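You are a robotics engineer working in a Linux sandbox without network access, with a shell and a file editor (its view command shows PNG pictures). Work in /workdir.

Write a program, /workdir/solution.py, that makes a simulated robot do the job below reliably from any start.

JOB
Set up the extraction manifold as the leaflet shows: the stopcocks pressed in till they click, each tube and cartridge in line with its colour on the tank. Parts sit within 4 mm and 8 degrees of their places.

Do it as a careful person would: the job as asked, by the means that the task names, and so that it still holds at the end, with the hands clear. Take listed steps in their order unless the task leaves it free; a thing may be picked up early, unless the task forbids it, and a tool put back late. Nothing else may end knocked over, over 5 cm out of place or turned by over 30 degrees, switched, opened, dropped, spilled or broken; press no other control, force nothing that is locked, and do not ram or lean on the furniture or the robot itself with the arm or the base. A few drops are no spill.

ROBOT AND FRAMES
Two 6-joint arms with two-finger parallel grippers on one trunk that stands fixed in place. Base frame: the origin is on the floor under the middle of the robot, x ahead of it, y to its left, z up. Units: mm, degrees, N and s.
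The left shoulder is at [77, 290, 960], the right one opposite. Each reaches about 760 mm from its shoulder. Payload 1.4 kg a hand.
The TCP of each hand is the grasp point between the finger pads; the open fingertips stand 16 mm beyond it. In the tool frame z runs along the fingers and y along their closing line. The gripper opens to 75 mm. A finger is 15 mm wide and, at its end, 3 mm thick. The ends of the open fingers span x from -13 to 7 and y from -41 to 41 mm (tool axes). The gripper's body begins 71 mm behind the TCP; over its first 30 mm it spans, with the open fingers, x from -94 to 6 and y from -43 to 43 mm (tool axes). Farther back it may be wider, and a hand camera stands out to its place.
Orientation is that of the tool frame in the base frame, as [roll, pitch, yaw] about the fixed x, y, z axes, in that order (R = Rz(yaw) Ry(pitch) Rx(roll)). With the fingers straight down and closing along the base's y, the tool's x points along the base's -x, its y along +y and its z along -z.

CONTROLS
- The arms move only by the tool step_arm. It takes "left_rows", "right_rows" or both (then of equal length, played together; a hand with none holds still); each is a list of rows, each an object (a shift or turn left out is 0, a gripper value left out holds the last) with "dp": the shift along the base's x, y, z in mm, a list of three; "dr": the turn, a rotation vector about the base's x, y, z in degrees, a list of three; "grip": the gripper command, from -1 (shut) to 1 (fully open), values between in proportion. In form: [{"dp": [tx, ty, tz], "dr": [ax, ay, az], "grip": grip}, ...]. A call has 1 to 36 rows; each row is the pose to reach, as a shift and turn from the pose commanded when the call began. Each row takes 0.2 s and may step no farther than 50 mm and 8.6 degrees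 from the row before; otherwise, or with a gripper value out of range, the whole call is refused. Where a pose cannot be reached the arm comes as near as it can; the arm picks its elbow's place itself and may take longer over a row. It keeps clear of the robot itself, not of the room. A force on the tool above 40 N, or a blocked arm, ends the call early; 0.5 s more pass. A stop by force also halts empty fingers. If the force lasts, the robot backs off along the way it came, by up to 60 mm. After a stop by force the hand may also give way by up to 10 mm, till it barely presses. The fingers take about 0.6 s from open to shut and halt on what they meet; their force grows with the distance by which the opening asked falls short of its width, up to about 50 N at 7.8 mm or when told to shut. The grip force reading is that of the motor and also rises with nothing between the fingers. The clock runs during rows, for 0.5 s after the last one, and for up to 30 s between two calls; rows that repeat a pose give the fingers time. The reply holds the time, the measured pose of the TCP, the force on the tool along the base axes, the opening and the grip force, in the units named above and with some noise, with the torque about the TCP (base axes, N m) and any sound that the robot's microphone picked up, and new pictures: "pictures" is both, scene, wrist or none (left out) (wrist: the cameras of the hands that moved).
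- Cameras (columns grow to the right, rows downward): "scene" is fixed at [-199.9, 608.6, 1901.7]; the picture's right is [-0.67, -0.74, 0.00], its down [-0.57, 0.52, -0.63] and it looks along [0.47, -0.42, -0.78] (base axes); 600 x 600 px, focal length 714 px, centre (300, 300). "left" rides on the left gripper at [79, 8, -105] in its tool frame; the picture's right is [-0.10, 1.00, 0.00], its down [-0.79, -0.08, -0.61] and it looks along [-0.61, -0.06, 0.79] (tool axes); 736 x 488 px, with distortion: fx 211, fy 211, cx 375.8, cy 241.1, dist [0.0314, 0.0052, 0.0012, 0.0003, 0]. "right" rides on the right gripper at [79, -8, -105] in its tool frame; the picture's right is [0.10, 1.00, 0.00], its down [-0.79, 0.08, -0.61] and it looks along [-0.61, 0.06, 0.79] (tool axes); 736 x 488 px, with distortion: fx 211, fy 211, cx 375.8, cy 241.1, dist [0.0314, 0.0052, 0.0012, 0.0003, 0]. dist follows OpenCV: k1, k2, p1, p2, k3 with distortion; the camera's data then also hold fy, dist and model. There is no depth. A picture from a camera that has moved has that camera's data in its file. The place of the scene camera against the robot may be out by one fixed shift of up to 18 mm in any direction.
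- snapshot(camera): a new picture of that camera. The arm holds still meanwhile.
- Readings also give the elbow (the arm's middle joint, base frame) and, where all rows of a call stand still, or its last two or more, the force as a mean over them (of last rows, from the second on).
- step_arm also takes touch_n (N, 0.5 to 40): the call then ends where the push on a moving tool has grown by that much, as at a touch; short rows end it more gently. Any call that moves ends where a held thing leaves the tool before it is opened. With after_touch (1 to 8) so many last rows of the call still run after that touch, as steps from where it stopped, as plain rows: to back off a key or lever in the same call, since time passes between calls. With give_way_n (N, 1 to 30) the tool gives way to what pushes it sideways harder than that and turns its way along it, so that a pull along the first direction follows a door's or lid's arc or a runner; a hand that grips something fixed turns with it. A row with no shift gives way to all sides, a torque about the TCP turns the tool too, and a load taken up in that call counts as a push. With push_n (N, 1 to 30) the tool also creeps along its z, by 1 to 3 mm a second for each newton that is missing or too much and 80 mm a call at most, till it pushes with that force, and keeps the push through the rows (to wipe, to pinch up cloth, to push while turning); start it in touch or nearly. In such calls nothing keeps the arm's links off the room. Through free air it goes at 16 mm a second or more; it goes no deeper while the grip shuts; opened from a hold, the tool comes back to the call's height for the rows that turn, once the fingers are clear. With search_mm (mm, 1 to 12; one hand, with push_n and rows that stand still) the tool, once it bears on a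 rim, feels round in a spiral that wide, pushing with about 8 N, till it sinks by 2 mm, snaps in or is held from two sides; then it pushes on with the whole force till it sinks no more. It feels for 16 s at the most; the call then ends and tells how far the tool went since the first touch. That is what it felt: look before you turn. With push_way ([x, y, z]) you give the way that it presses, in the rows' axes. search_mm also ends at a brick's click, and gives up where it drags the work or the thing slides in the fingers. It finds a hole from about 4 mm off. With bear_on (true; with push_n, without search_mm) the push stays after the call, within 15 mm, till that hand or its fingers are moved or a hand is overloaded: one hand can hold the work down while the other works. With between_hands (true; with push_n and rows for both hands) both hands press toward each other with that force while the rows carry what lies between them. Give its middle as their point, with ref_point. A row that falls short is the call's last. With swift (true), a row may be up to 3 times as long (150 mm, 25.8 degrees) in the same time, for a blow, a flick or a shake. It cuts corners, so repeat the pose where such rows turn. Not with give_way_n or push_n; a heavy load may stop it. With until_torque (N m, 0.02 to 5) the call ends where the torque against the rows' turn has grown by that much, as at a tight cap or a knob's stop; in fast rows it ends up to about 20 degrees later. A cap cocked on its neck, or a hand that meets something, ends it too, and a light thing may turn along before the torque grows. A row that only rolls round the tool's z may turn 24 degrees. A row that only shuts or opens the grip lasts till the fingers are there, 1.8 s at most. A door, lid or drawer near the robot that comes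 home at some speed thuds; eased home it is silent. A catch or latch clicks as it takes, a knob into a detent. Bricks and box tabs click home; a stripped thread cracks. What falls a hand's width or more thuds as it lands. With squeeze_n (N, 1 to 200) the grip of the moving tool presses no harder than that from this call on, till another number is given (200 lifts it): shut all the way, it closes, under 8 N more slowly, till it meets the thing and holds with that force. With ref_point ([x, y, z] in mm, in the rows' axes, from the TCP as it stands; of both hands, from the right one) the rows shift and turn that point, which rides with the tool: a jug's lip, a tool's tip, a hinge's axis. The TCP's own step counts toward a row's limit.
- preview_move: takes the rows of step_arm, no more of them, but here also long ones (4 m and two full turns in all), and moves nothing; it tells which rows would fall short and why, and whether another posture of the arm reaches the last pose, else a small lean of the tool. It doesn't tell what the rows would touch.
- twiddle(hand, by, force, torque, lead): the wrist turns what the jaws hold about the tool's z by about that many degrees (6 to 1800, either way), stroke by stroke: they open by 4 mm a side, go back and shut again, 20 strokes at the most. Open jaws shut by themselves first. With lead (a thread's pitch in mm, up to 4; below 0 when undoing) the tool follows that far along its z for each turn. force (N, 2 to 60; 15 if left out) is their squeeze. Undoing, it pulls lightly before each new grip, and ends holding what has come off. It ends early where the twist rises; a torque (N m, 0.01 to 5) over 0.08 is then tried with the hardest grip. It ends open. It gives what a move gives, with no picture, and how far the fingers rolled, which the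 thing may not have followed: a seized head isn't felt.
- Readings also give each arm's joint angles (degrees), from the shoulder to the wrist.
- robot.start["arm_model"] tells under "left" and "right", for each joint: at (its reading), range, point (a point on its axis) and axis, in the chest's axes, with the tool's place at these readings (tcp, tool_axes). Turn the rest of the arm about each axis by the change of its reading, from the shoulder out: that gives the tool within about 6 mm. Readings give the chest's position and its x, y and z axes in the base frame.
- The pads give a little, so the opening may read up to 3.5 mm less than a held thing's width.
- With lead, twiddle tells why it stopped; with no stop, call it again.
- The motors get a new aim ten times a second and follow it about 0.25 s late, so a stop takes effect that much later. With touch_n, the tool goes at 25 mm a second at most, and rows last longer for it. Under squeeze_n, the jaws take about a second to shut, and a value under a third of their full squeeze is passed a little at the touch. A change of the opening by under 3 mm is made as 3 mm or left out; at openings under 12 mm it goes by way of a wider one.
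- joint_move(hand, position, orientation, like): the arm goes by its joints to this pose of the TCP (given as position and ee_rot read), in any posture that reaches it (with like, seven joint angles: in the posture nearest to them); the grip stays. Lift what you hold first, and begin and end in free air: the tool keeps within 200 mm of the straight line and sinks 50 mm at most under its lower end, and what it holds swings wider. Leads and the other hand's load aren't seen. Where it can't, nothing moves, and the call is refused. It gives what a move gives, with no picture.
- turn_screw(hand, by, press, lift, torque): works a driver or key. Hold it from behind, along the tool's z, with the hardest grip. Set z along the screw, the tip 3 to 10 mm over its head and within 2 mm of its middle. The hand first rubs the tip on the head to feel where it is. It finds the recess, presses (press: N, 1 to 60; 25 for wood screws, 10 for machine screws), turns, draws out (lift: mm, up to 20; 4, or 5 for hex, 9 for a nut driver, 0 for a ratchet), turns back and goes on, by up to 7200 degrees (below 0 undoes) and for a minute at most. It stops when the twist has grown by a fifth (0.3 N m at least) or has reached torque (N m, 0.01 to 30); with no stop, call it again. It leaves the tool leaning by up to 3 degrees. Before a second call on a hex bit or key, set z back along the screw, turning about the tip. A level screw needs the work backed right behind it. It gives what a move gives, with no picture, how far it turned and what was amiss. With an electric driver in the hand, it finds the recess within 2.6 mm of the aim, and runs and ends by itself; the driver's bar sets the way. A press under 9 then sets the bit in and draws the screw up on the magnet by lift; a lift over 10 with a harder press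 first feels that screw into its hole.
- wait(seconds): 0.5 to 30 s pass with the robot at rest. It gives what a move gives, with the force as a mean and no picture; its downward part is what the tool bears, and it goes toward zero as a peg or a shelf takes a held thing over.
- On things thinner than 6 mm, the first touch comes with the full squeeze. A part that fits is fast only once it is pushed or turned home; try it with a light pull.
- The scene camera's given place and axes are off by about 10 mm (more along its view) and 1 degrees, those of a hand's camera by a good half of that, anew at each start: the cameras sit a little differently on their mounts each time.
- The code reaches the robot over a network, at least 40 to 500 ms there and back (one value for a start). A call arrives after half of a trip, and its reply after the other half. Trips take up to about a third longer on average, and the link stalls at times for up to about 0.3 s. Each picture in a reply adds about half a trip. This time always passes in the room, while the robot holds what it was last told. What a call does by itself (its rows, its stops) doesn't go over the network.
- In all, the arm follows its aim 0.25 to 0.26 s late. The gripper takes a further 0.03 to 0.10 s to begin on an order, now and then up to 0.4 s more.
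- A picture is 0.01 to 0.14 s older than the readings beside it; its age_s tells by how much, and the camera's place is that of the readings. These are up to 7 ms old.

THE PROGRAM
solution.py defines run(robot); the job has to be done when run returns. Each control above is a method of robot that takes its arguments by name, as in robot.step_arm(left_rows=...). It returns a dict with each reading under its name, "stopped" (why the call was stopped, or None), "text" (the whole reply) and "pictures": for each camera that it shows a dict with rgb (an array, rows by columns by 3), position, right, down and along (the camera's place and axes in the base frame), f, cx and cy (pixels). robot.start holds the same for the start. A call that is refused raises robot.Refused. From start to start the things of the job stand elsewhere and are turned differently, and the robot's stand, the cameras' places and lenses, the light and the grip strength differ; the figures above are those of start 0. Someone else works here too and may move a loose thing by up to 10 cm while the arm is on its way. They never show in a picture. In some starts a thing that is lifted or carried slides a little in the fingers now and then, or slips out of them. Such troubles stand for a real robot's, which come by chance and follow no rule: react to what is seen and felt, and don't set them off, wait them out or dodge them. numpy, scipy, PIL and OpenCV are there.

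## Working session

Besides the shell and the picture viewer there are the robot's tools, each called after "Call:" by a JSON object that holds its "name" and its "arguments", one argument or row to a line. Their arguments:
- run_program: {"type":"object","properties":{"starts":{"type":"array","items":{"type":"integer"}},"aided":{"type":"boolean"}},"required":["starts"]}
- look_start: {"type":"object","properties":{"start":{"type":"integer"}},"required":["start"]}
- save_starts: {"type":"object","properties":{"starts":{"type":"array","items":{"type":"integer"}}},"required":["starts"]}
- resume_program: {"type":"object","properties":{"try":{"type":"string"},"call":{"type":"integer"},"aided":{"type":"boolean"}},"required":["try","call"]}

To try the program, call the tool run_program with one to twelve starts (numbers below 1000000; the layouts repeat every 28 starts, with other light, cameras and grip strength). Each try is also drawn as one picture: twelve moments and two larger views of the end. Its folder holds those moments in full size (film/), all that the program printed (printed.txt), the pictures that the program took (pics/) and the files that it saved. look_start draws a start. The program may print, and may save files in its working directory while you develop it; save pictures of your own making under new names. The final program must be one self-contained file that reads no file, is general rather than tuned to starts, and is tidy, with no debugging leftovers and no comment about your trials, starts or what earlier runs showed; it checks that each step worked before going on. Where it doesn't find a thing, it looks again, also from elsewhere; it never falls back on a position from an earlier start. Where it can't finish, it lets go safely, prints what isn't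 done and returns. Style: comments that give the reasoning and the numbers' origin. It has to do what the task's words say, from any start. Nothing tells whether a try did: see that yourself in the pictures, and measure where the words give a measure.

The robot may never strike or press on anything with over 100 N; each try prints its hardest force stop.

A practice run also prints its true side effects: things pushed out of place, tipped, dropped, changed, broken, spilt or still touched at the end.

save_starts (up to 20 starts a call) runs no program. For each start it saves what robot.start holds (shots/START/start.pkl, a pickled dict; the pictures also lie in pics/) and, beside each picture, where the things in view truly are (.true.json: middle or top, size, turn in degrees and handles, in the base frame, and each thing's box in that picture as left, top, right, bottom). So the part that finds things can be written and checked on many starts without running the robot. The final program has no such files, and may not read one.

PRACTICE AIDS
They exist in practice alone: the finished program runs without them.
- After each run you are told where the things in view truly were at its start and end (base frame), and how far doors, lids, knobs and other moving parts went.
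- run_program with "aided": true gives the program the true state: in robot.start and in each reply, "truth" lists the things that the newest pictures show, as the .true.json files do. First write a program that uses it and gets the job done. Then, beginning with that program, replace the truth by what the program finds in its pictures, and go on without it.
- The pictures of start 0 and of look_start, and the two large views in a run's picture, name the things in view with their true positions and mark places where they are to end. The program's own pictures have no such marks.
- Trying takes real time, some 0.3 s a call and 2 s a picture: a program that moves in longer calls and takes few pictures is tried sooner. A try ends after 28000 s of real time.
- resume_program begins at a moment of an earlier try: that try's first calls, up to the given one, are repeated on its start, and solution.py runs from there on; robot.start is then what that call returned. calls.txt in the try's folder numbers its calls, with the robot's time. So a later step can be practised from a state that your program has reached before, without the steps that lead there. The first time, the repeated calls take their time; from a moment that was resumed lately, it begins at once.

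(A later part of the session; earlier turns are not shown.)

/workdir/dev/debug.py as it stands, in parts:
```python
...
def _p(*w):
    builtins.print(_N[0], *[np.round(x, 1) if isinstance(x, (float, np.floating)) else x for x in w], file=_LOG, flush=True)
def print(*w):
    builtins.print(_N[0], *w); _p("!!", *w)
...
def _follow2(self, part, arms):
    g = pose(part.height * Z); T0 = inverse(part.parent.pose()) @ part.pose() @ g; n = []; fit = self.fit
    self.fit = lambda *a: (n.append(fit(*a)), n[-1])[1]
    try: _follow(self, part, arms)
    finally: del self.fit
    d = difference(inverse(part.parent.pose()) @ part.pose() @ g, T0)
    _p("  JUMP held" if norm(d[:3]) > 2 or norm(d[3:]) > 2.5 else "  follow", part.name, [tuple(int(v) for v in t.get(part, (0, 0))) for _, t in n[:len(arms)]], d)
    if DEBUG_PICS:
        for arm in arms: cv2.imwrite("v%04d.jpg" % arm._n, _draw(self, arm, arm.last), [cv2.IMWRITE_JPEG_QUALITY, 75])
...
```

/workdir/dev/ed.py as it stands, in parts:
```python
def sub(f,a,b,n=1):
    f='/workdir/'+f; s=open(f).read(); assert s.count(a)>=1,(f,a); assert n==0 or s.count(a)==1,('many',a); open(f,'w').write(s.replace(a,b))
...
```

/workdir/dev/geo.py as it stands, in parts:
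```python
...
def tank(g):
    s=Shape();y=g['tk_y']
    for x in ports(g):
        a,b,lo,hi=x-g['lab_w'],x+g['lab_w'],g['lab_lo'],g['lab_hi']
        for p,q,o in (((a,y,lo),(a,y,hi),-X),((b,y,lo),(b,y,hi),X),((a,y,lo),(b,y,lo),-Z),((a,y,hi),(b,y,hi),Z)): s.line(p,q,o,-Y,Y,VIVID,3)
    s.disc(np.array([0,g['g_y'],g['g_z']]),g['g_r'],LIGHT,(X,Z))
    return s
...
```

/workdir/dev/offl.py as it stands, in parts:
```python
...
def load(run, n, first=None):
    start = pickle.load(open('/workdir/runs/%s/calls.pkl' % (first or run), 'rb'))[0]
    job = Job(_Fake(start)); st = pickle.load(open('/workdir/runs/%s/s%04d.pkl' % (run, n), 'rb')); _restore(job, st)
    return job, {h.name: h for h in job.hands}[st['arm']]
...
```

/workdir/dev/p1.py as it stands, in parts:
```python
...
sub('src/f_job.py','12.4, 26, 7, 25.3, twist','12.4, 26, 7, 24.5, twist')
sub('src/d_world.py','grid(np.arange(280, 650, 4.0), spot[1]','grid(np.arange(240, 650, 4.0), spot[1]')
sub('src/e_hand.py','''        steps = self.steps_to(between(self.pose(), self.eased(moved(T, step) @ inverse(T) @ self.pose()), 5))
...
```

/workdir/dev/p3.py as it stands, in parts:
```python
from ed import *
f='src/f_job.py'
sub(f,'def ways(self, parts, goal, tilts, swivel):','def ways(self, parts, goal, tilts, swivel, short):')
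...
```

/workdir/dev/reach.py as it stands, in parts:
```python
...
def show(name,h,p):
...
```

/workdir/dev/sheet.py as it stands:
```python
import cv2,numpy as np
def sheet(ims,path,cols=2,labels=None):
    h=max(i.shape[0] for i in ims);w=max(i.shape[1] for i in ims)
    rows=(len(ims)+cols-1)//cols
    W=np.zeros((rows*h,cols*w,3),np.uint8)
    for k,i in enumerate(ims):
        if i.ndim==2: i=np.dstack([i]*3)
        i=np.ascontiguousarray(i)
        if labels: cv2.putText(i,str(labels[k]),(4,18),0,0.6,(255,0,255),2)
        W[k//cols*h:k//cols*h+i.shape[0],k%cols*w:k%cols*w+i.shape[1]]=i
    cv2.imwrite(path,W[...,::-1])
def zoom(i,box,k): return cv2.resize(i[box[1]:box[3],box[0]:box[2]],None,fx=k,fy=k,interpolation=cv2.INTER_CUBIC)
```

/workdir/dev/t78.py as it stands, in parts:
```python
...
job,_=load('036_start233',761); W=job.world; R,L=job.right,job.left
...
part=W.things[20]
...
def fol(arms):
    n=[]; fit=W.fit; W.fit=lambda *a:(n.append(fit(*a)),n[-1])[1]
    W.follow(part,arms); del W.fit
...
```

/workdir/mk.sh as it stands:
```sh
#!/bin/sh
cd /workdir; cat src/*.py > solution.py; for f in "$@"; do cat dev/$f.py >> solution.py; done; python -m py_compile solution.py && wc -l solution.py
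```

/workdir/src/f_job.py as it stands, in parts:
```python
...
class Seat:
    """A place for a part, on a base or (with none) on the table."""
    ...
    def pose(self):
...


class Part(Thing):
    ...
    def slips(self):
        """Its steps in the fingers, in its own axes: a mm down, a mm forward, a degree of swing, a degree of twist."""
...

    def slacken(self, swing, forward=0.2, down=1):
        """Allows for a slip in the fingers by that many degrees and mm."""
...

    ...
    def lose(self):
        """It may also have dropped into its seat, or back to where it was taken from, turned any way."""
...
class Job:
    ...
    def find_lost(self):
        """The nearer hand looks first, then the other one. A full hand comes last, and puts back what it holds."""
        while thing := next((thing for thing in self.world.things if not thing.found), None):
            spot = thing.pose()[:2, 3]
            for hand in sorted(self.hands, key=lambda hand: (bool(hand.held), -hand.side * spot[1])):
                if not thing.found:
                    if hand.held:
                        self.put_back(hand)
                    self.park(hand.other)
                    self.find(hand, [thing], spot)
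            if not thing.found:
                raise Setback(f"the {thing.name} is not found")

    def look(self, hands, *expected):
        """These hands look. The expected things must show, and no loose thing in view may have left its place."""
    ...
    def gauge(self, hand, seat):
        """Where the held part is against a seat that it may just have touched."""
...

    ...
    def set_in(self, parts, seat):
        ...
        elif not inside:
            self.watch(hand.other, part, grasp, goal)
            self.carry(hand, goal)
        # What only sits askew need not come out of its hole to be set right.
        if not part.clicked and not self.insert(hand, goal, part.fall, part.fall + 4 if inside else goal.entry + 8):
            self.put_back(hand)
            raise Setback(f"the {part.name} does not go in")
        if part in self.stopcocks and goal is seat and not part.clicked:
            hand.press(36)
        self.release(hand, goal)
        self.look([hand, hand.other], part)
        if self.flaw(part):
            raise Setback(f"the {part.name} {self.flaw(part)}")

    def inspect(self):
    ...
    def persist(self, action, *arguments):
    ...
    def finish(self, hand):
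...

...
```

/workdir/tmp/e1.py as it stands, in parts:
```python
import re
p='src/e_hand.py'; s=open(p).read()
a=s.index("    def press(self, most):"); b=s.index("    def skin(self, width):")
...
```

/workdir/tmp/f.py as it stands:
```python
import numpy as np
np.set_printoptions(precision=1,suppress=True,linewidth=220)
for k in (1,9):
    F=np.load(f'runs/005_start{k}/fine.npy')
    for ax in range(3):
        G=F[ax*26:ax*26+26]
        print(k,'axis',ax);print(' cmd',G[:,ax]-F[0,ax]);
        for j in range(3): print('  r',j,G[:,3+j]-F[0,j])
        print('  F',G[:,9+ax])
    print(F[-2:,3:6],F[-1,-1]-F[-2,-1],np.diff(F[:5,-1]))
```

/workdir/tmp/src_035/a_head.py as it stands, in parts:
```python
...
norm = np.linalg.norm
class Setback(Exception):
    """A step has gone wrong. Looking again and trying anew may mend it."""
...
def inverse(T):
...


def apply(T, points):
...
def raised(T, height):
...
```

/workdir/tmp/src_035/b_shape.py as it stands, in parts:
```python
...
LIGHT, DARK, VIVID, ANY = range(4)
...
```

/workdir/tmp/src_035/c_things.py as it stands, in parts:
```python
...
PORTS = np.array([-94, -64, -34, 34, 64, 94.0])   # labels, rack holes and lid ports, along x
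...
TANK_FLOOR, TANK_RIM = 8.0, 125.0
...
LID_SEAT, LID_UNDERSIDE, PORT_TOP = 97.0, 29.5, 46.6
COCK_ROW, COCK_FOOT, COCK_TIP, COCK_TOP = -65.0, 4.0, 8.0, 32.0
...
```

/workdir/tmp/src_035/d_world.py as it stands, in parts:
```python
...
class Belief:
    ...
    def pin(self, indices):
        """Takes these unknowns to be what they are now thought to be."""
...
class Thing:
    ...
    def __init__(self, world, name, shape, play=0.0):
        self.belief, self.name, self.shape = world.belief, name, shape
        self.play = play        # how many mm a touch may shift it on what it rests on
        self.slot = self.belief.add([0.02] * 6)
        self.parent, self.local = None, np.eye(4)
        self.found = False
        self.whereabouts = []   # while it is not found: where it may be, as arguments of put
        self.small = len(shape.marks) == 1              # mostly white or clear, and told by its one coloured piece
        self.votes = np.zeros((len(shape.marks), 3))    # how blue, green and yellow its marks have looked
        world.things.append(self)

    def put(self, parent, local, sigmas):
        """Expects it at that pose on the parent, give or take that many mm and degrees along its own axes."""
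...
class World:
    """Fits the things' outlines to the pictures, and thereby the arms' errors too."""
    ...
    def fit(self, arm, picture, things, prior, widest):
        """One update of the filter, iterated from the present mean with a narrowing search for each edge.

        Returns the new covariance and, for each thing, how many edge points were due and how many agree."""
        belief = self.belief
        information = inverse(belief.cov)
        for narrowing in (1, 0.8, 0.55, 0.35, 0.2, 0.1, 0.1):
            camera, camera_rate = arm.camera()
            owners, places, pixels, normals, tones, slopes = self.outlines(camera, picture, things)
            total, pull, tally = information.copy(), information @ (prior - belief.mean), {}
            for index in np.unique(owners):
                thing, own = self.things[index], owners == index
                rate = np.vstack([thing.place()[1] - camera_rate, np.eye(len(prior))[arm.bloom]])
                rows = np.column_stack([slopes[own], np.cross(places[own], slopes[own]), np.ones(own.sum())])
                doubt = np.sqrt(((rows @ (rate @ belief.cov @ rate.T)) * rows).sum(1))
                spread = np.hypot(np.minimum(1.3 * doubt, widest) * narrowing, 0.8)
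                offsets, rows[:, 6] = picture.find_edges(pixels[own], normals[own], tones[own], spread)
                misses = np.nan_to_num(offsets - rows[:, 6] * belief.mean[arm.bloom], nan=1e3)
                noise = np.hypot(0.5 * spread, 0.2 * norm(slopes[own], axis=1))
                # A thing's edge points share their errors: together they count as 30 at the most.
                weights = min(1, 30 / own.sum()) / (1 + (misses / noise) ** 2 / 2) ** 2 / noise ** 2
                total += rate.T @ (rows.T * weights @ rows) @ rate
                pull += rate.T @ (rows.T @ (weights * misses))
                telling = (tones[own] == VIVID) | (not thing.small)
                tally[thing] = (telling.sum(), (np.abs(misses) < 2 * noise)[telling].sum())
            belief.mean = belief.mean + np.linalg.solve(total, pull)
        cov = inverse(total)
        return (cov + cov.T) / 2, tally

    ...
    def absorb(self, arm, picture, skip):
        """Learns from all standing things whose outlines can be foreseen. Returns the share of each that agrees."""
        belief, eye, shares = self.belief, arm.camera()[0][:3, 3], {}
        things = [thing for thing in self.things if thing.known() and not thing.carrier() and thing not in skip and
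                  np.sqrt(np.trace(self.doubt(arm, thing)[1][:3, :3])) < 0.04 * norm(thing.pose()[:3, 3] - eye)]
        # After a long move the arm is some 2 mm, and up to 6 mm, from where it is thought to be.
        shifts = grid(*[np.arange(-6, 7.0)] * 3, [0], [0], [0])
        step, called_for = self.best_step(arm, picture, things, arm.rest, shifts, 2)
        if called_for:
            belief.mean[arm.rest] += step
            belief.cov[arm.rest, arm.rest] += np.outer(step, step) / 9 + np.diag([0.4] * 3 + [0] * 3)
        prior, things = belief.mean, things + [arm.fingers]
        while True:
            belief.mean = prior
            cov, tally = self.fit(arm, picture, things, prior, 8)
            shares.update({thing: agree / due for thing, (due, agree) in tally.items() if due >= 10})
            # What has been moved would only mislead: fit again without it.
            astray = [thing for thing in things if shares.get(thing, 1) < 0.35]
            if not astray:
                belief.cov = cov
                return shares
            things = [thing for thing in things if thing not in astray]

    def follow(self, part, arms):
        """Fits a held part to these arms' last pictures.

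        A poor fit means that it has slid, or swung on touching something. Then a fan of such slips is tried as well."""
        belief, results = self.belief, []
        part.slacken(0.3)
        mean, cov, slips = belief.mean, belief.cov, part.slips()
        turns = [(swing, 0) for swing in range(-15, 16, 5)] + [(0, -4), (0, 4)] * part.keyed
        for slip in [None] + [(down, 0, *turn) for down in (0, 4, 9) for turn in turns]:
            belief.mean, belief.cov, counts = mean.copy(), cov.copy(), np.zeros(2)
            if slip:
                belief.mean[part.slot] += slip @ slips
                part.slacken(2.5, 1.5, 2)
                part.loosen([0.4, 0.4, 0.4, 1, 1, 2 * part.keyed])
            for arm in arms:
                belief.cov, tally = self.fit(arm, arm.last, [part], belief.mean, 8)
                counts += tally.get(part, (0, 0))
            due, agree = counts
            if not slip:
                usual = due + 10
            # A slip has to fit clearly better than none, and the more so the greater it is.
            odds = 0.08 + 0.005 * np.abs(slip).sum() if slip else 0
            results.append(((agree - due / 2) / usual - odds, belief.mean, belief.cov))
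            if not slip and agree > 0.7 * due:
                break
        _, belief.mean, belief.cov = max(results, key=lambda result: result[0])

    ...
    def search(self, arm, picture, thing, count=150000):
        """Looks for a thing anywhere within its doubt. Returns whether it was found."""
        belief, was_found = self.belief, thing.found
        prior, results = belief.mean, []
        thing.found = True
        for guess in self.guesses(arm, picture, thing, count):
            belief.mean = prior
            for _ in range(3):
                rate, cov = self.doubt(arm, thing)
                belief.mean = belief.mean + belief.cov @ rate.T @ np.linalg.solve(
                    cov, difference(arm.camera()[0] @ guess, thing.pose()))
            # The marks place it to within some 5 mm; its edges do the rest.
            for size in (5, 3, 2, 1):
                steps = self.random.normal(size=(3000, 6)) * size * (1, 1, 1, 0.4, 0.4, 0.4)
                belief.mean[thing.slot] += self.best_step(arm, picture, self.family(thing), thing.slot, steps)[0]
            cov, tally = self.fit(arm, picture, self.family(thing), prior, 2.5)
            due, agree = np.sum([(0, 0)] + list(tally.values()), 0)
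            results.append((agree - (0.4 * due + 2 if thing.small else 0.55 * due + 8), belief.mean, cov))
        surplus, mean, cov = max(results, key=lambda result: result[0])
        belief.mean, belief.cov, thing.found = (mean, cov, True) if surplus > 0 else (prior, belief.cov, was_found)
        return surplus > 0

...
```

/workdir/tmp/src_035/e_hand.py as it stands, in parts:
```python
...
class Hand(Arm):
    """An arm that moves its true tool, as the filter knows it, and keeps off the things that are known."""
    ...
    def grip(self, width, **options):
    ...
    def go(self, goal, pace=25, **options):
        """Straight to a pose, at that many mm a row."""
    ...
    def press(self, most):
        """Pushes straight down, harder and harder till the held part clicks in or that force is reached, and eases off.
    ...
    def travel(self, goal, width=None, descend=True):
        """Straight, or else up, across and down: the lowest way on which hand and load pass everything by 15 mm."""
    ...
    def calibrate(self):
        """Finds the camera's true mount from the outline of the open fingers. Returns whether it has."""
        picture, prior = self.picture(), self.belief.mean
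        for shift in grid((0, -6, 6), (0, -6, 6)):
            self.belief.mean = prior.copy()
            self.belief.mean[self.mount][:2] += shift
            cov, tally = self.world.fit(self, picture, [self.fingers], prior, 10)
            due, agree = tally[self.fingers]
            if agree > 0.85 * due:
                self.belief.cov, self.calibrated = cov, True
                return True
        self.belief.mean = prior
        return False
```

```bash
cd /workdir; cp -r src tmp/src_036; PYTHONPATH=dev python - <<'EOF'
from ed import *
f='src/d_world.py'
sub(f,'''        Returns the new covariance and, for each thing, how many edge points were due and how many agree."""''',
'''        Returns the new covariance and, for each thing, how many edge points were due, how many of them agree, and how
        many more agree on a small part's pale pieces, which need not show."""''')
sub(f,'''                telling = (tones[own] == VIVID) | (not thing.small)
                tally[thing] = (telling.sum(), (np.abs(misses) < 2 * noise)[telling].sum())''',
'''                due, agree = (tones[own] == VIVID) | (not thing.small), np.abs(misses) < 2 * noise
                tally[thing] = (due.sum(), agree[due].sum(), agree[~due].sum())''')
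sub(f,"for thing, (due, agree) in tally.items() if due >= 10})","for thing, (due, agree, _) in tally.items() if due >= 10})")
sub(f,"mean.copy(), cov.copy(), np.zeros(2)","mean.copy(), cov.copy(), np.zeros(3)")
sub(f,'''                counts += tally.get(part, (0, 0))
            due, agree = counts''','''                counts += tally.get(part, 0)
            # By its handle alone, a stopcock that has swung by 15 degrees looks much like one that has turned by 4.
            due, agree, pale = counts''')
sub(f,"results.append(((agree - due / 2) / usual - odds,","results.append(((agree + pale - due / 2) / usual - odds,")
sub(f,"due, agree = np.sum([(0, 0)] + list(tally.values()), 0)","due, agree, _ = sum(tally.values(), np.zeros(3))")
sub(f,'''        self.found = False
        self.whereabouts = []   # while it is not found: where it may be, as arguments of put
''','''        self.found = False
        self.missed = False     # whether the last search for it was in vain
        self.whereabouts = []   # while it is not found: where it may be, as arguments of put
''')
sub('src/e_hand.py',"due, agree = tally[self.fingers]","due, agree, _ = tally[self.fingers]")
f='src/f_job.py'
sub(f,'''            spot = thing.pose()[:2, 3]
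            for hand in sorted''','''            # After a search in vain, the next one is made from elsewhere, so as to see behind other things.
            spot = thing.pose()[:2, 3] + thing.missed * self.world.random.uniform((-160, -180), (40, 180))
            for hand in sorted''')
sub(f,'''            if not thing.found:
                raise Setback(f"the {thing.name} is not found")''','''            thing.missed = not thing.found
            if thing.missed:
                raise Setback(f"the {thing.name} is not found")''')
sub(f,'''            hand.press(36)
''','''            hand.press(36)
            part.slacken(3)
            # Without a click, its tip may have skidded off the port, and then it must not be let go.
            if not part.clicked and norm(self.gauge(hand, goal)[:3]) > 4.5:
                raise Setback(f"the {part.name} has missed its port")
''')
sub('dev/debug.py',"t.get(part, (0, 0))) for _, t","t.get(part, (0, 0))[:2]) for _, t")
EOF
grep -n 'tally' src/*.py; awk 'length>120{print FILENAME": "FNR}' src/*.py; cd dev; cat > t84.py <<'EOF'
from t78 import *
for n in ('763_right','766_right'): fol([look(job,run,n,11.4)])
m0,c0=W.belief.mean.copy(),W.belief.cov.copy(); st=[(h,h.reading,h.angles) for h in job.hands]
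for tw in (0,-2,-4,-6):
    W.belief.mean,W.belief.cov=m0.copy(),c0.copy()
    for h,r,a in st: h.reading,h.angles=r,a
    W.belief.mean[part.slot]+=(0,0,0,tw)@part.slips(); print('== twist',tw)
    fol([look(job,run,'772_right',11.4),look(job,run,'773_left',25)])
print('== forced wrong swing')
W.belief.mean[part.slot]+=(2.5,0,14,-3)@part.slips()
for a,b in ((775,776),(778,779),(792,793)): fol([look(job,run,'%d_right'%a,11.4),look(job,run,'%d_left'%b,25)])
EOF
export OMP_NUM_THREADS=1 OPENBLAS_NUM_THREADS=1; python t84.py | grep 'follow\|=='
```

```text
src/d_world.py:279:            total, pull, tally = information.copy(), information @ (prior - belief.mean), {}
src/d_world.py:294:                tally[thing] = (due.sum(), agree[due].sum(), agree[~due].sum())
src/d_world.py:297:        return (cov + cov.T) / 2, tally
src/d_world.py:337:            cov, tally = self.fit(arm, picture, things, prior, 8)
src/d_world.py:338:            shares.update({thing: agree / due for thing, (due, agree, _) in tally.items() if due >= 10})
src/d_world.py:361:                belief.cov, tally = self.fit(arm, arm.last, [part], belief.mean, 8)
src/d_world.py:362:                counts += tally.get(part, 0)
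src/d_world.py:425:            cov, tally = self.fit(arm, picture, self.family(thing), prior, 2.5)
src/d_world.py:426:            due, agree, _ = sum(tally.values(), np.zeros(3))
src/e_hand.py:206:            cov, tally = self.world.fit(self, picture, [self.fingers], prior, 10)
src/e_hand.py:207:            due, agree, _ = tally[self.fingers]
   follow 1 [(22, 18, 5)] in hand [-0.26  0.27  0.38 -0.52 -0.   -0.82] vs seat [-152.67 -339.83 -123.87   -0.3    -0.73   21.86]
   follow 1 [(22, 16, 12)] in hand [-0.53  0.21  0.89 -0.13 -0.2  -0.32] vs seat [-151.9  -339.42  -98.92   -0.3    -1.01   21.29]
== twist 0
   follow 56 [(22, 18, 9), (22, 2, 2)] in hand [-0.16  0.46 -0.15 -1.38 -0.73 -2.58] vs seat [ 1.65 -0.06 28.21 -0.02 -1.22  3.36]
== twist -2
   follow 56 [(22, 19, 10), (22, 0, 2)] in hand [-0.75  0.19  1.67  0.95 -0.02  1.4 ] vs seat [ 2.94 -0.08 26.97  0.37 -0.49 -1.23]
== twist -4
   follow 56 [(22, 13, 10), (22, 1, 2)] in hand [-0.95 -0.06  3.03  1.04  6.51  1.93] vs seat [ 0.91 -0.25 26.14  0.39  6.05 -1.71]
== twist -6
   follow 56 [(22, 9, 11), (22, 1, 6)] in hand [ 0.18  0.11  0.67  3.   -0.06  4.36] vs seat [ 1.54 -0.23 27.29  0.39 -0.53 -4.84]
== forced wrong swing
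   follow 56 [(22, 8, 2), (22, 7, 3)] in hand [ 0.62 -0.08 -0.24  2.77 -0.5   4.92] vs seat [  1.13   1.02  13.68   1.04 -15.06  -5.37]
   follow 56 [(22, 11, 11), (22, 8, 4)] in hand [-0.02 -0.49 -0.23 -0.81  0.05  0.94] vs seat [  4.05   0.52  18.98   1.17 -15.99  -0.22]
   follow 2 [(22, 18, 12), (22, 14, 4)] in hand [-0.05 -0.65 -0.45 -0.97  0.34  1.24] vs seat [  4.77   0.73   8.08   1.43 -16.02  -0.64]
```

```bash
cd /workdir/runs; awk '$1>=600 && $1<=690' 036_start224/log.txt | grep -v ' step ' | cut -c1-170
```

```text
600   look l jump [-0.4 -0.1  0.7] lid 0.92 stopc 0.68
600   follow stopcock [(22, 17), (20, 14)] [-0.   0.   0.   0.2  0.8  0.2]
602   look r jump [-0.5  0.5 -1. ] tank 0.96 rack 0.22 lid 0.88 stopc 0.64
603   look l jump [0.  0.  0.1] lid 0.87 stopc 0.68
603   follow stopcock [(22, 19), (18, 13)] [-0.1  0.   0.1 -0.1  0.2 -0.1]
605   look r jump [-0.1 -0.1 -0.5] tank 0.98 rack 0.22 lid 0.87 stopc 0.73
606   look l jump [-0.   0.1  0.1] lid 0.91 stopc 0.68
606   follow stopcock [(22, 18), (18, 12)] [ 0.1  0.1  0.2 -0.1  0.2 -0. ]
611 * lower stopcock 3.0 [-0.1  0.1  3.6  0.3  0.1  0.1] [2.2 1.9 1.1]
612   look r jump [-0.  -0.3 -0.3] tank 0.87 rack 0.30 lid 0.90 stopc 0.73
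613   look l jump [-0.1  0.1  0.1] lid 0.93 stopc 0.68
613   follow stopcock [(22, 17), (18, 12)] [-0.2  0.2 -0.2  0.1 -0.   0. ]
616 * lower stopcock 0.8 [ 1.3  0.5  1.2  0.4 -0.4  0.1] [-0.5  0.1  4. ]
634 * press False 26.4 [-5.1 -3.2  0. ]
636 * release lid [-1.6 -1.4 -1.  -0.1 -0.2 -0.1] rack [ 0.8 -0.1 -0.8  0.  -0.2 -0.4] real 1723 cpu 168
637   look r jump [ 0.3 -0.8 -0.7] tank 0.90 rack 0.30 lid 0.88 stopc 0.80
638   look l jump [-0.2  0.2  0.1] lid 0.91 stopc 0.66
638 !! Setback: the stopcock sits 1.0 mm and 11.5 degrees off
638 * plan stopcock 18 left (40, 35) seat fall 0 room [5.2 6. ] slack [39.5 31.6]
639 * watch right [ 572.1 -150.3  974.7] (14, 35)
641   look l jump [-0.4 -0.1  0.4] tank 0.88 cartrB 0.97 lid 0.87 stopc 0.73 cartr 0.86
645   look l jump [-0.1  0.1 -0. ] tank 0.85 cartrB 0.94 rack 0.26 lid 0.87 stopc 0.77 cartr 0.71
648   look l jump [0.2 0.1 0.1] tank 0.87 cartrB 1.00 rack 0.17 lid 0.82 stopc 0.82 cartr 0.70
648   JUMP held stopcock [(19, 15)] [-1.  -0.1 -1.1 -5.3  0.2 -7.5]
648 * pick stopcock 11.3 [-1.8  0.2  0.9  0.2  0.2  9.2]
649   look l jump [0. 0. 0.] tank 0.85 cartrB 1.00 rack 0.14 lid 0.84 stopc 0.75 cartr 0.73
650   look r jump [ 0.  -0.5  0.3] tank 0.65 cartrB 1.00 rack 0.27 lid 0.91 stopc 0.61
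650   follow stopcock [(19, 15), (17, 14)] [ 0.6  0.1 -1.   0.9 -0.7  1.1]
652   look l jump [-0.  -0.2  0.3] cartrB 0.63 lid 0.77 stopc 0.73 cartr 0.64
653   look r jump [-0.  0. -0.] tank 0.63 cartrB 1.00 rack 0.25 lid 0.90 stopc 0.55
653   follow stopcock [(18, 14), (17, 12)] [-0.2  0.  -0.1 -0.   0.1 -0.1]
654 * lower stopcock 3.0 [-0.4  0.1  1.9  0.1  0.2 -0. ] [ 3.9 -1.8  3.6]
655   look l jump [ 0.5  0.3 -0.1] cartrB 0.63 lid 0.82 stopc 0.77 cartr 0.82
656   look r jump [ 0. -0. -0.] tank 0.66 cartrB 1.00 rack 0.28 lid 0.93 stopc 0.61
656   follow stopcock [(19, 15), (17, 12)] [ 0.2 -0.1  0.1 -0.2 -0.2 -0.2]
657 * lower stopcock 0.8 [0.1 0.7 1.4 0.  0.1 0.3] [ 3.8 -1.4  4.6]
674 * press True 25.8 [-0.3  0.4 -0.2]
676 * release lid [-0.8 -1.8 -1.  -0.  -0.3  0.3] rack [ 0.9 -0.1 -0.8  0.  -0.3 -0.4] real 1855 cpu 175
677   look l jump [-0.2 -0.1 -0.4] cartrB 0.65 rack 0.45 lid 0.85 stopc 0.73 cartr 0.74
678   look r jump [-0.   0.1  0.1] tank 0.65 cartrB 1.00 rack 0.25 lid 0.93 stopc 0.59
678 * plan stopcock 19 right (90, 40) seat fall 0 room [6.5 6.9] slack [321.8  53.6]
681   look r jump [ 0.8 -0.7  0.1] tank 0.98 cartrB 0.88 rack 0.05 lid 0.71 tube 0.83 stopc 0.82 cartr 0.99
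685   look r jump [0.4 0.9 0.3] tank 0.99 cartrB 0.85 rack 0.12 lid 0.56 tube 0.72 stopc 0.91 cartr 1.00
```

```bash
cd /workdir; cat > dev/fin.py <<'EOF'
"""fin.py batch: the last picture of each try, cut round the tank"""
import sys,glob,os,json,cv2,numpy as np
from sheet import sheet
ims=[];labs=[]
for d in sorted(glob.glob('/workdir/runs/%s_start*'%sys.argv[1])):
    f=sorted(glob.glob(d+'/pics/*.png'),key=lambda f:int(os.path.basename(f).split('_')[0]))[-int(sys.argv[2])]
    im=cv2.imread(f)[::-1,::-1]; j=json.load(open(f[:-4]+'.json'))
    p=np.array([545,55,870])-j['position']; c=np.array([p@j[k] for k in ('right','down','along')])
    x,y=735-(c[0]/c[2]*j['f']+j['cx']),487-(c[1]/c[2]*j['f']+j['cy']); x=int(np.clip(x,125,610)); y=int(np.clip(y,85,402))
    ims.append(cv2.resize(im[y-85:y+85,x-125:x+125,::-1],None,fx=2,fy=2,interpolation=cv2.INTER_CUBIC)); labs.append(d[-3:])
sheet(ims,'/workdir/tmp/s0.png',3,labels=labs)
EOF
cd dev; python fin.py 035 1
```

```text
(no output)
```

View /workdir/tmp/s0.png

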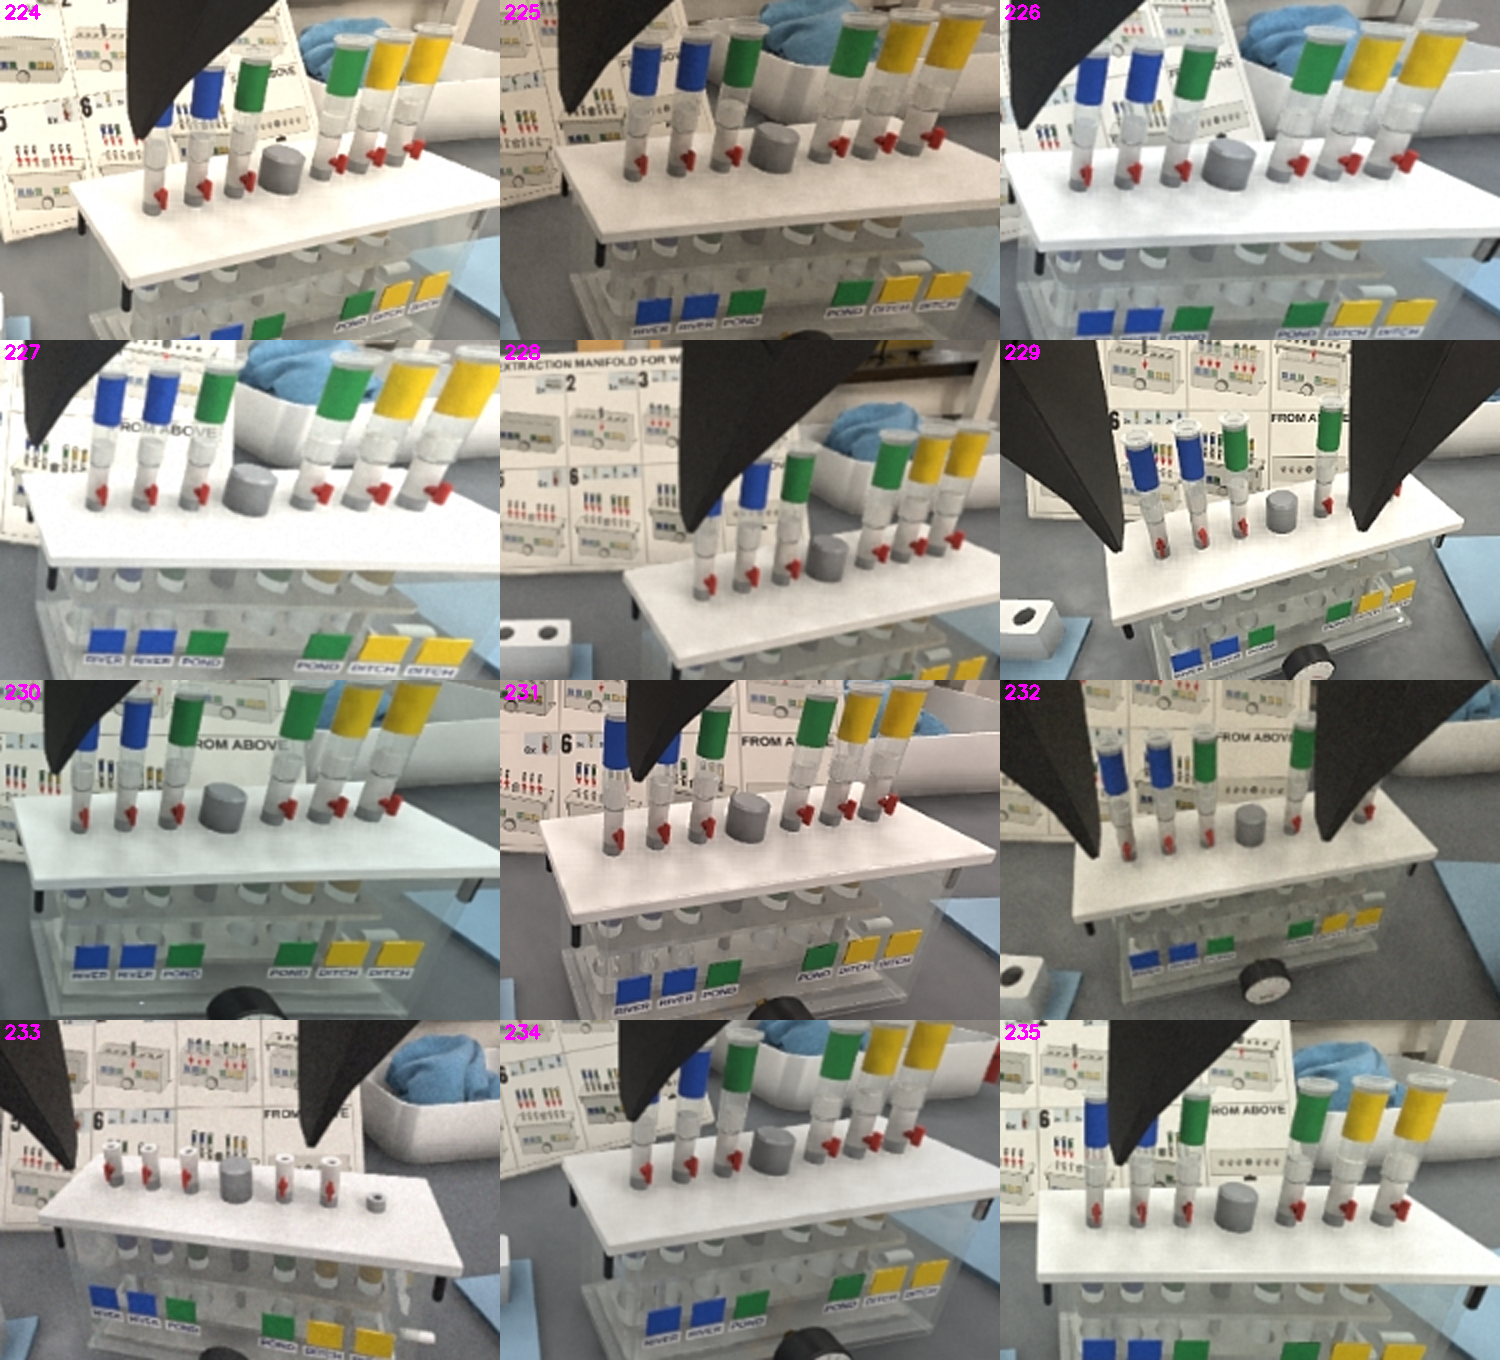

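```bash
cd /workdir; cat > dev/ex16.py <<'EOF'


_BLIND = []
_insert = Job.insert
def _insert2(self, hand, seat, fall, height):
    if _BLIND and _BLIND[0] == "arm":
        _BLIND[0] = "on"; part = hand.held
        self.look([hand, hand.other]); self.look([hand, hand.other])
        self.world.belief.mean[part.slot] += np.array((0, 0, 15, 0)) @ part.slips(); _p("* false swing")
    return _insert(self, hand, seat, fall, height)
Job.insert = _insert2
_fol = World.follow
World.follow = lambda self, part, arms: None if _BLIND == ["on"] else _fol(self, part, arms)
_press = Hand.press
def _press2(self, most):
    _press(self, most)
    if most > 20: _BLIND.clear()
Hand.press = _press2
_DROP = []
_carry = Job.carry
def _carry2(self, hand, seat):
    _carry(self, hand, seat)
    if _DROP:
        part = hand.held; at = _DROP.pop(); grasp = inverse(part.pose()) @ hand.pose(); here = part.pose()
        T = here.copy(); T[:3, 3] = at; hand.travel(T @ grasp); hand.held = None; hand.grip(40); hand.go(raised(hand.pose(), 60))
        part.put(None, here, [0.02] * 6); part.lose(); _p("* dropped at", at); raise Setback("forced drop")
Job.carry = _carry2
def _run(robot):
    job = Job(robot); job.persist(job.survey)
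    def step(parts, seat, what):
        try: job.persist(job.set_in, parts, seat); print("DONE", parts[0].name, what); return True
        except Setback as s: print("FAILED", parts[0].name, what, s)
    def shift(thing, d): _p("* shifted", thing.name, thing.pose()[:3, 3]); thing.local = pose(d) @ thing.local
    job.persist(job.find_lost); job.world.belief.pin(job.tank.slot.start + np.array([0, 1, 5]))
    step([job.rack], Seat(job.tank, pose(TANK_FLOOR * Z), TANK_RIM - TANK_FLOOR, None, (0, 3)), "")
    step([job.lid], Seat(job.tank, pose(LID_SEAT * Z), LID_UNDERSIDE), "")
    cock = lambda port: Seat(job.lid, pose((PORTS[port], 0, PORT_TOP - COCK_TIP)), COCK_TIP)
    shift(job.cartridge_board, (20, 14, 0)); _BLIND[:] = ["arm"]; step(job.stopcocks, cock(1), "board shifted, false swing")
    _BLIND[:] = ["arm"]; step(job.stopcocks, cock(4), "false swing")
    _BLIND.clear(); _DROP.append(apply(job.cartridge_board.pose(), (-75, 36, 62))); step(job.stopcocks, cock(5), "dropped behind")
    for hand in job.hands: job.finish(hand)
EOF
./mk.sh debug ex16
```

```text
2040 solution.py
```

Call:
{"name": "run_program", "arguments": {
  "starts": [9,0,5,11],
  "aided": true
}}

```text
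start 9: the program ran to its end; ended at 1476 s after 592 calls; force stops 0; side effects: none; picture: runs/037_start9/film.png
truly, at the start (base frame, mm): manifold tank middle [535.0, 48.0, 802.0], turned -109.0 degrees; manifold rack middle [539.0, -271.0, 803.0], turned -88.0 degrees; manifold lid middle [425.0, 361.0, 780.0], turned -88.0 degrees; collection tube middle [553.0, 306.0, 798.0], turned -88.0 degrees; collection tube middle [548.0, 426.0, 798.0], turned -88.0 degrees; collection tube middle [547.0, 466.0, 798.0], turned -88.0 degrees; collection tube middle [551.0, 346.0, 798.0], turned -88.0 degrees; collection tube middle [554.0, 266.0, 798.0], turned -88.0 degrees; collection tube middle [550.0, 386.0, 798.0], turned -88.0 degrees; extraction cartridge middle [429.0, -255.0, 785.0], turned -88.0 degrees; extraction cartridge middle [433.0, -375.0, 785.0], turned -88.0 degrees; extraction cartridge middle [430.0, -295.0, 785.0], turned -88.0 degrees; extraction cartridge middle [426.0, -175.0, 785.0], turned -88.0 degrees; extraction cartridge middle [427.0, -215.0, 785.0], turned -88.0 degrees; extraction cartridge middle [432.0, -335.0, 785.0], turned -88.0 degrees; stopcock middle [357.0, -178.0, 768.0], turned -88.0 degrees
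truly, at the end (base frame, mm): manifold tank middle [535.0, 48.0, 802.0], turned -109.0 degrees; manifold rack middle [550.0, 53.0, 803.0], turned -109.0 degrees; manifold lid middle [550.0, 53.0, 869.0], turned -109.0 degrees; collection tube middle [553.0, 306.0, 798.0], turned -88.0 degrees; collection tube middle [548.0, 426.0, 798.0], turned -88.0 degrees; collection tube middle [547.0, 466.0, 798.0], turned -88.0 degrees; collection tube middle [551.0, 346.0, 798.0], turned -88.0 degrees; collection tube middle [554.0, 266.0, 798.0], turned -88.0 degrees; collection tube middle [550.0, 386.0, 798.0], turned -88.0 degrees; extraction cartridge middle [427.0, -254.0, 785.0], turned -88.0 degrees; extraction cartridge middle [432.0, -374.0, 785.0], turned -88.0 degrees; extraction cartridge middle [429.0, -294.0, 785.0], turned -88.0 degrees; extraction cartridge middle [424.0, -174.0, 785.0], turned -88.0 degrees; extraction cartridge middle [425.0, -215.0, 786.0], turned -88.0 degrees; extraction cartridge middle [431.0, -334.0, 785.0], turned -88.0 degrees; stopcock middle [567.0, 115.0, 892.0], turned -109.0 degrees
67 DONE rack 
107 DONE lid 
112 Setback: the cartridge board is not where it should be
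186 Setback: the stopcock has missed its port
244 DONE stopcock board shifted, false swing
304 Setback: the stopcock has missed its port
349 DONE stopcock false swing
372 Setback: forced drop
386 Setback: the stopcock is not found
400 Setback: the stopcock is not found
420 Setback: the stopcock is not found
453 Setback: the stopcock is not found
477 Setback: the stopcock is not found
498 Setback: the stopcock is not found
517 Setback: the right hand pushes on something
551 Setback: the stopcock had to be laid elsewhere first
590 Setback: the stopcock had to be laid elsewhere first
590 FAILED stopcock dropped behind the stopcock had to be laid elsewhere first
real 2548

start 0: the program ran to its end; ended at 1405 s after 660 calls; force stops 0; side effects: none; picture: runs/037_start0/film.png
truly, at the start (base frame, mm): manifold tank middle [533.0, 38.0, 802.0], turned -81.0 degrees; manifold rack middle [570.0, -256.0, 803.0], turned -84.0 degrees; manifold lid middle [428.0, 374.0, 780.0], turned -95.0 degrees; collection tube middle [548.0, 304.0, 798.0], turned -95.0 degrees; collection tube middle [557.0, 424.0, 798.0], turned -95.0 degrees; collection tube middle [560.0, 464.0, 798.0], turned -95.0 degrees; collection tube middle [551.0, 344.0, 798.0], turned -95.0 degrees; collection tube middle [544.0, 264.0, 798.0], turned -95.0 degrees; collection tube middle [554.0, 384.0, 798.0], turned -95.0 degrees; extraction cartridge middle [459.0, -247.0, 785.0], turned -84.0 degrees; extraction cartridge middle [471.0, -367.0, 785.0], turned -84.0 degrees; extraction cartridge middle [463.0, -287.0, 785.0], turned -84.0 degrees; extraction cartridge middle [450.0, -168.0, 785.0], turned -84.0 degrees; extraction cartridge middle [454.0, -208.0, 785.0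], turned -84.0 degrees; extraction cartridge middle [467.0, -327.0, 785.0], turned -84.0 degrees; stopcock middle [382.0, -175.0, 768.0], turned -84.0 degrees
truly, at the end (base frame, mm): manifold tank middle [532.0, 38.0, 802.0], turned -81.0 degrees; manifold rack middle [542.0, 50.0, 803.0], turned -81.0 degrees; manifold lid middle [544.0, 50.0, 869.0], turned -81.0 degrees; collection tube middle [548.0, 304.0, 798.0], turned -95.0 degrees; collection tube middle [557.0, 424.0, 798.0], turned -95.0 degrees; collection tube middle [560.0, 464.0, 798.0], turned -95.0 degrees; collection tube middle [551.0, 344.0, 798.0], turned -95.0 degrees; collection tube middle [544.0, 264.0, 798.0], turned -95.0 degrees; collection tube middle [554.0, 384.0, 798.0], turned -95.0 degrees; extraction cartridge middle [459.0, -247.0, 785.0], turned -84.0 degrees; extraction cartridge middle [471.0, -367.0, 785.0], turned -84.0 degrees; extraction cartridge middle [463.0, -287.0, 785.0], turned -84.0 degrees; extraction cartridge middle [450.0, -168.0, 785.0], turned -84.0 degrees; extraction cartridge middle [454.0, -208.0, 785.0], turned -84.0 degrees; extraction cartridge middle [467.0, -327.0, 785.0], turned -84.0 degrees; stopcock middle [530.0, 113.0, 892.0], turned -82.0 degrees
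72 DONE rack 
112 DONE lid 
117 Setback: the cartridge board is not where it should be
262 Setback: the stopcock has missed its port
304 DONE stopcock board shifted, false swing
369 Setback: the stopcock has missed its port
425 DONE stopcock false swing
450 Setback: forced drop
460 Setback: the stopcock is not found
492 Setback: the stopcock is not found
523 Setback: the stopcock is not found
549 Setback: the stopcock is not found
573 Setback: the stopcock is not found
592 Setback: the stopcock is not found
618 Setback: the stopcock is not found
645 Setback: the stopcock is not found
660 Setback: the stopcock is not found
660 FAILED stopcock dropped behind the stopcock is not found
real 2414

start 5: the program ran to its end; ended at 2073 s after 959 calls; force stops 0; side effects: none; picture: runs/037_start5/film.png
truly, at the start (base frame, mm): manifold tank middle [513.0, 28.0, 802.0], turned -77.0 degrees; manifold rack middle [566.0, -269.0, 803.0], turned -95.0 degrees; manifold lid middle [421.0, 387.0, 780.0], turned -99.0 degrees; collection tube middle [536.0, 309.0, 798.0], turned -99.0 degrees; collection tube middle [554.0, 427.0, 798.0], turned -99.0 degrees; collection tube middle [560.0, 467.0, 798.0], turned -99.0 degrees; collection tube middle [542.0, 348.0, 798.0], turned -99.0 degrees; collection tube middle [530.0, 269.0, 798.0], turned -99.0 degrees; collection tube middle [548.0, 388.0, 798.0], turned -99.0 degrees; extraction cartridge middle [458.0, -239.0, 785.0], turned -95.0 degrees; extraction cartridge middle [447.0, -359.0, 785.0], turned -95.0 degrees; extraction cartridge middle [455.0, -279.0, 785.0], turned -95.0 degrees; extraction cartridge middle [466.0, -159.0, 785.0], turned -95.0 degrees; extraction cartridge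 middle [462.0, -199.0, 785.0], turned -95.0 degrees; extraction cartridge middle [451.0, -319.0, 785.0], turned -95.0 degrees; stopcock middle [397.0, -153.0, 768.0], turned -95.0 degrees
truly, at the end (base frame, mm): manifold tank middle [513.0, 28.0, 802.0], turned -77.0 degrees; manifold rack middle [523.0, 43.0, 803.0], turned -77.0 degrees; manifold lid middle [523.0, 41.0, 869.0], turned -77.0 degrees; collection tube middle [536.0, 309.0, 798.0], turned -99.0 degrees; collection tube middle [554.0, 427.0, 798.0], turned -99.0 degrees; collection tube middle [560.0, 467.0, 798.0], turned -99.0 degrees; collection tube middle [542.0, 348.0, 798.0], turned -99.0 degrees; collection tube middle [530.0, 269.0, 798.0], turned -99.0 degrees; collection tube middle [548.0, 388.0, 798.0], turned -99.0 degrees; extraction cartridge middle [460.0, -241.0, 785.0], turned -95.0 degrees; extraction cartridge middle [448.0, -360.0, 785.0], turned -95.0 degrees; extraction cartridge middle [456.0, -281.0, 785.0], turned -95.0 degrees; extraction cartridge middle [467.0, -161.0, 785.0], turned -95.0 degrees; extraction cartridge middle [464.0, -201.0, 785.0], turned -95.0 degrees; extraction cartridge middle [452.0, -321.0, 785.0], turned -95.0 degrees; stopcock middle [505.0, 102.0, 892.0], turned -75.0 degrees
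69 DONE rack 
107 DONE lid 
112 Setback: the cartridge board is not where it should be
431 Setback: the stopcock does not go in
434 Setback: the stopcock is not where it should be
464 Setback: the stopcock is not found
510 Setback: the stopcock had to be laid elsewhere first
560 Setback: the stopcock sits 1.4 mm and 72.2 degrees off
604 DONE stopcock board shifted, false swing
666 Setback: the stopcock has missed its port
718 DONE stopcock false swing
742 Setback: forced drop
754 Setback: the stopcock is not found
782 Setback: the stopcock is not found
816 Setback: the stopcock is not found
827 Setback: the stopcock is not found
843 Setback: the stopcock is not found
861 Setback: the stopcock is not found
897 Setback: the stopcock is not found
929 Setback: the stopcock is not found
958 Setback: the stopcock is not found
958 FAILED stopcock dropped behind the stopcock is not found
real 3483

start 11: the program ran to its end; ended at 2063 s after 1187 calls; force stops 0; side effects: none; picture: runs/037_start11/film.png
truly, at the start (base frame, mm): manifold tank middle [514.0, 59.0, 802.0], turned -97.0 degrees; manifold rack middle [568.0, -244.0, 803.0], turned -84.0 degrees; manifold lid middle [403.0, 368.0, 780.0], turned -92.0 degrees; collection tube middle [526.0, 303.0, 798.0], turned -92.0 degrees; collection tube middle [531.0, 423.0, 798.0], turned -92.0 degrees; collection tube middle [532.0, 463.0, 798.0], turned -92.0 degrees; collection tube middle [527.0, 343.0, 798.0], turned -92.0 degrees; collection tube middle [524.0, 263.0, 798.0], turned -92.0 degrees; collection tube middle [529.0, 383.0, 798.0], turned -92.0 degrees; extraction cartridge middle [457.0, -234.0, 785.0], turned -84.0 degrees; extraction cartridge middle [469.0, -354.0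, 785.0], turned -84.0 degrees; extraction cartridge middle [461.0, -274.0, 785.0], turned -84.0 degrees; extraction cartridge middle [449.0, -155.0, 785.0], turned -84.0 degrees; extraction cartridge middle [453.0, -194.0, 785.0], turned -84.0 degrees; extraction cartridge middle [465.0, -314.0, 785.0], turned -84.0 degrees; stopcock middle [381.0, -161.0, 768.0], turned -84.0 degrees
truly, at the end (base frame, mm): manifold tank middle [515.0, 59.0, 802.0], turned -97.0 degrees; manifold rack middle [528.0, 67.0, 803.0], turned -97.0 degrees; manifold lid middle [527.0, 67.0, 869.0], turned -97.0 degrees; collection tube middle [526.0, 303.0, 798.0], turned -92.0 degrees; collection tube middle [531.0, 423.0, 798.0], turned -92.0 degrees; collection tube middle [532.0, 463.0, 798.0], turned -92.0 degrees; collection tube middle [527.0, 343.0, 798.0], turned -92.0 degrees; collection tube middle [524.0, 263.0, 798.0], turned -92.0 degrees; collection tube middle [529.0, 383.0, 798.0], turned -92.0 degrees; extraction cartridge middle [460.0, -237.0, 785.0], turned -84.0 degrees; extraction cartridge middle [471.0, -356.0, 785.0], turned -84.0 degrees; extraction cartridge middle [464.0, -277.0, 785.0], turned -84.0 degrees; extraction cartridge middle [452.0, -157.0, 785.0], turned -84.0 degrees; extraction cartridge middle [456.0, -197.0, 785.0], turned -84.0 degrees; extraction cartridge middle [467.0, -317.0, 785.0], turned -84.0 degrees; stopcock middle [531.0, 132.0, 892.0], turned -117.0 degrees
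66 DONE rack 
111 DONE lid 
116 Setback: the cartridge board is not where it should be
484 Setback: the stopcock does not go in
488 Setback: the stopcock is not where it should be
519 Setback: the stopcock is not found
562 Setback: the stopcock had to be laid elsewhere first
616 Setback: the stopcock sits 1.7 mm and 57.0 degrees off
668 DONE stopcock board shifted, false swing
808 Setback: the stopcock has missed its port
869 DONE stopcock false swing
895 Setback: forced drop
908 Setback: the stopcock is not found
932 Setback: the stopcock is not found
961 Setback: the stopcock is not found
971 Setback: the stopcock is not found
1004 Setback: the stopcock is not found
1039 Setback: the stopcock is not found
1078 Setback: the stopcock had to be laid elsewhere first
1134 Setback: the stopcock sits 1.0 mm and 51.1 degrees off
1185 DONE stopcock dropped behind
real 3842
```

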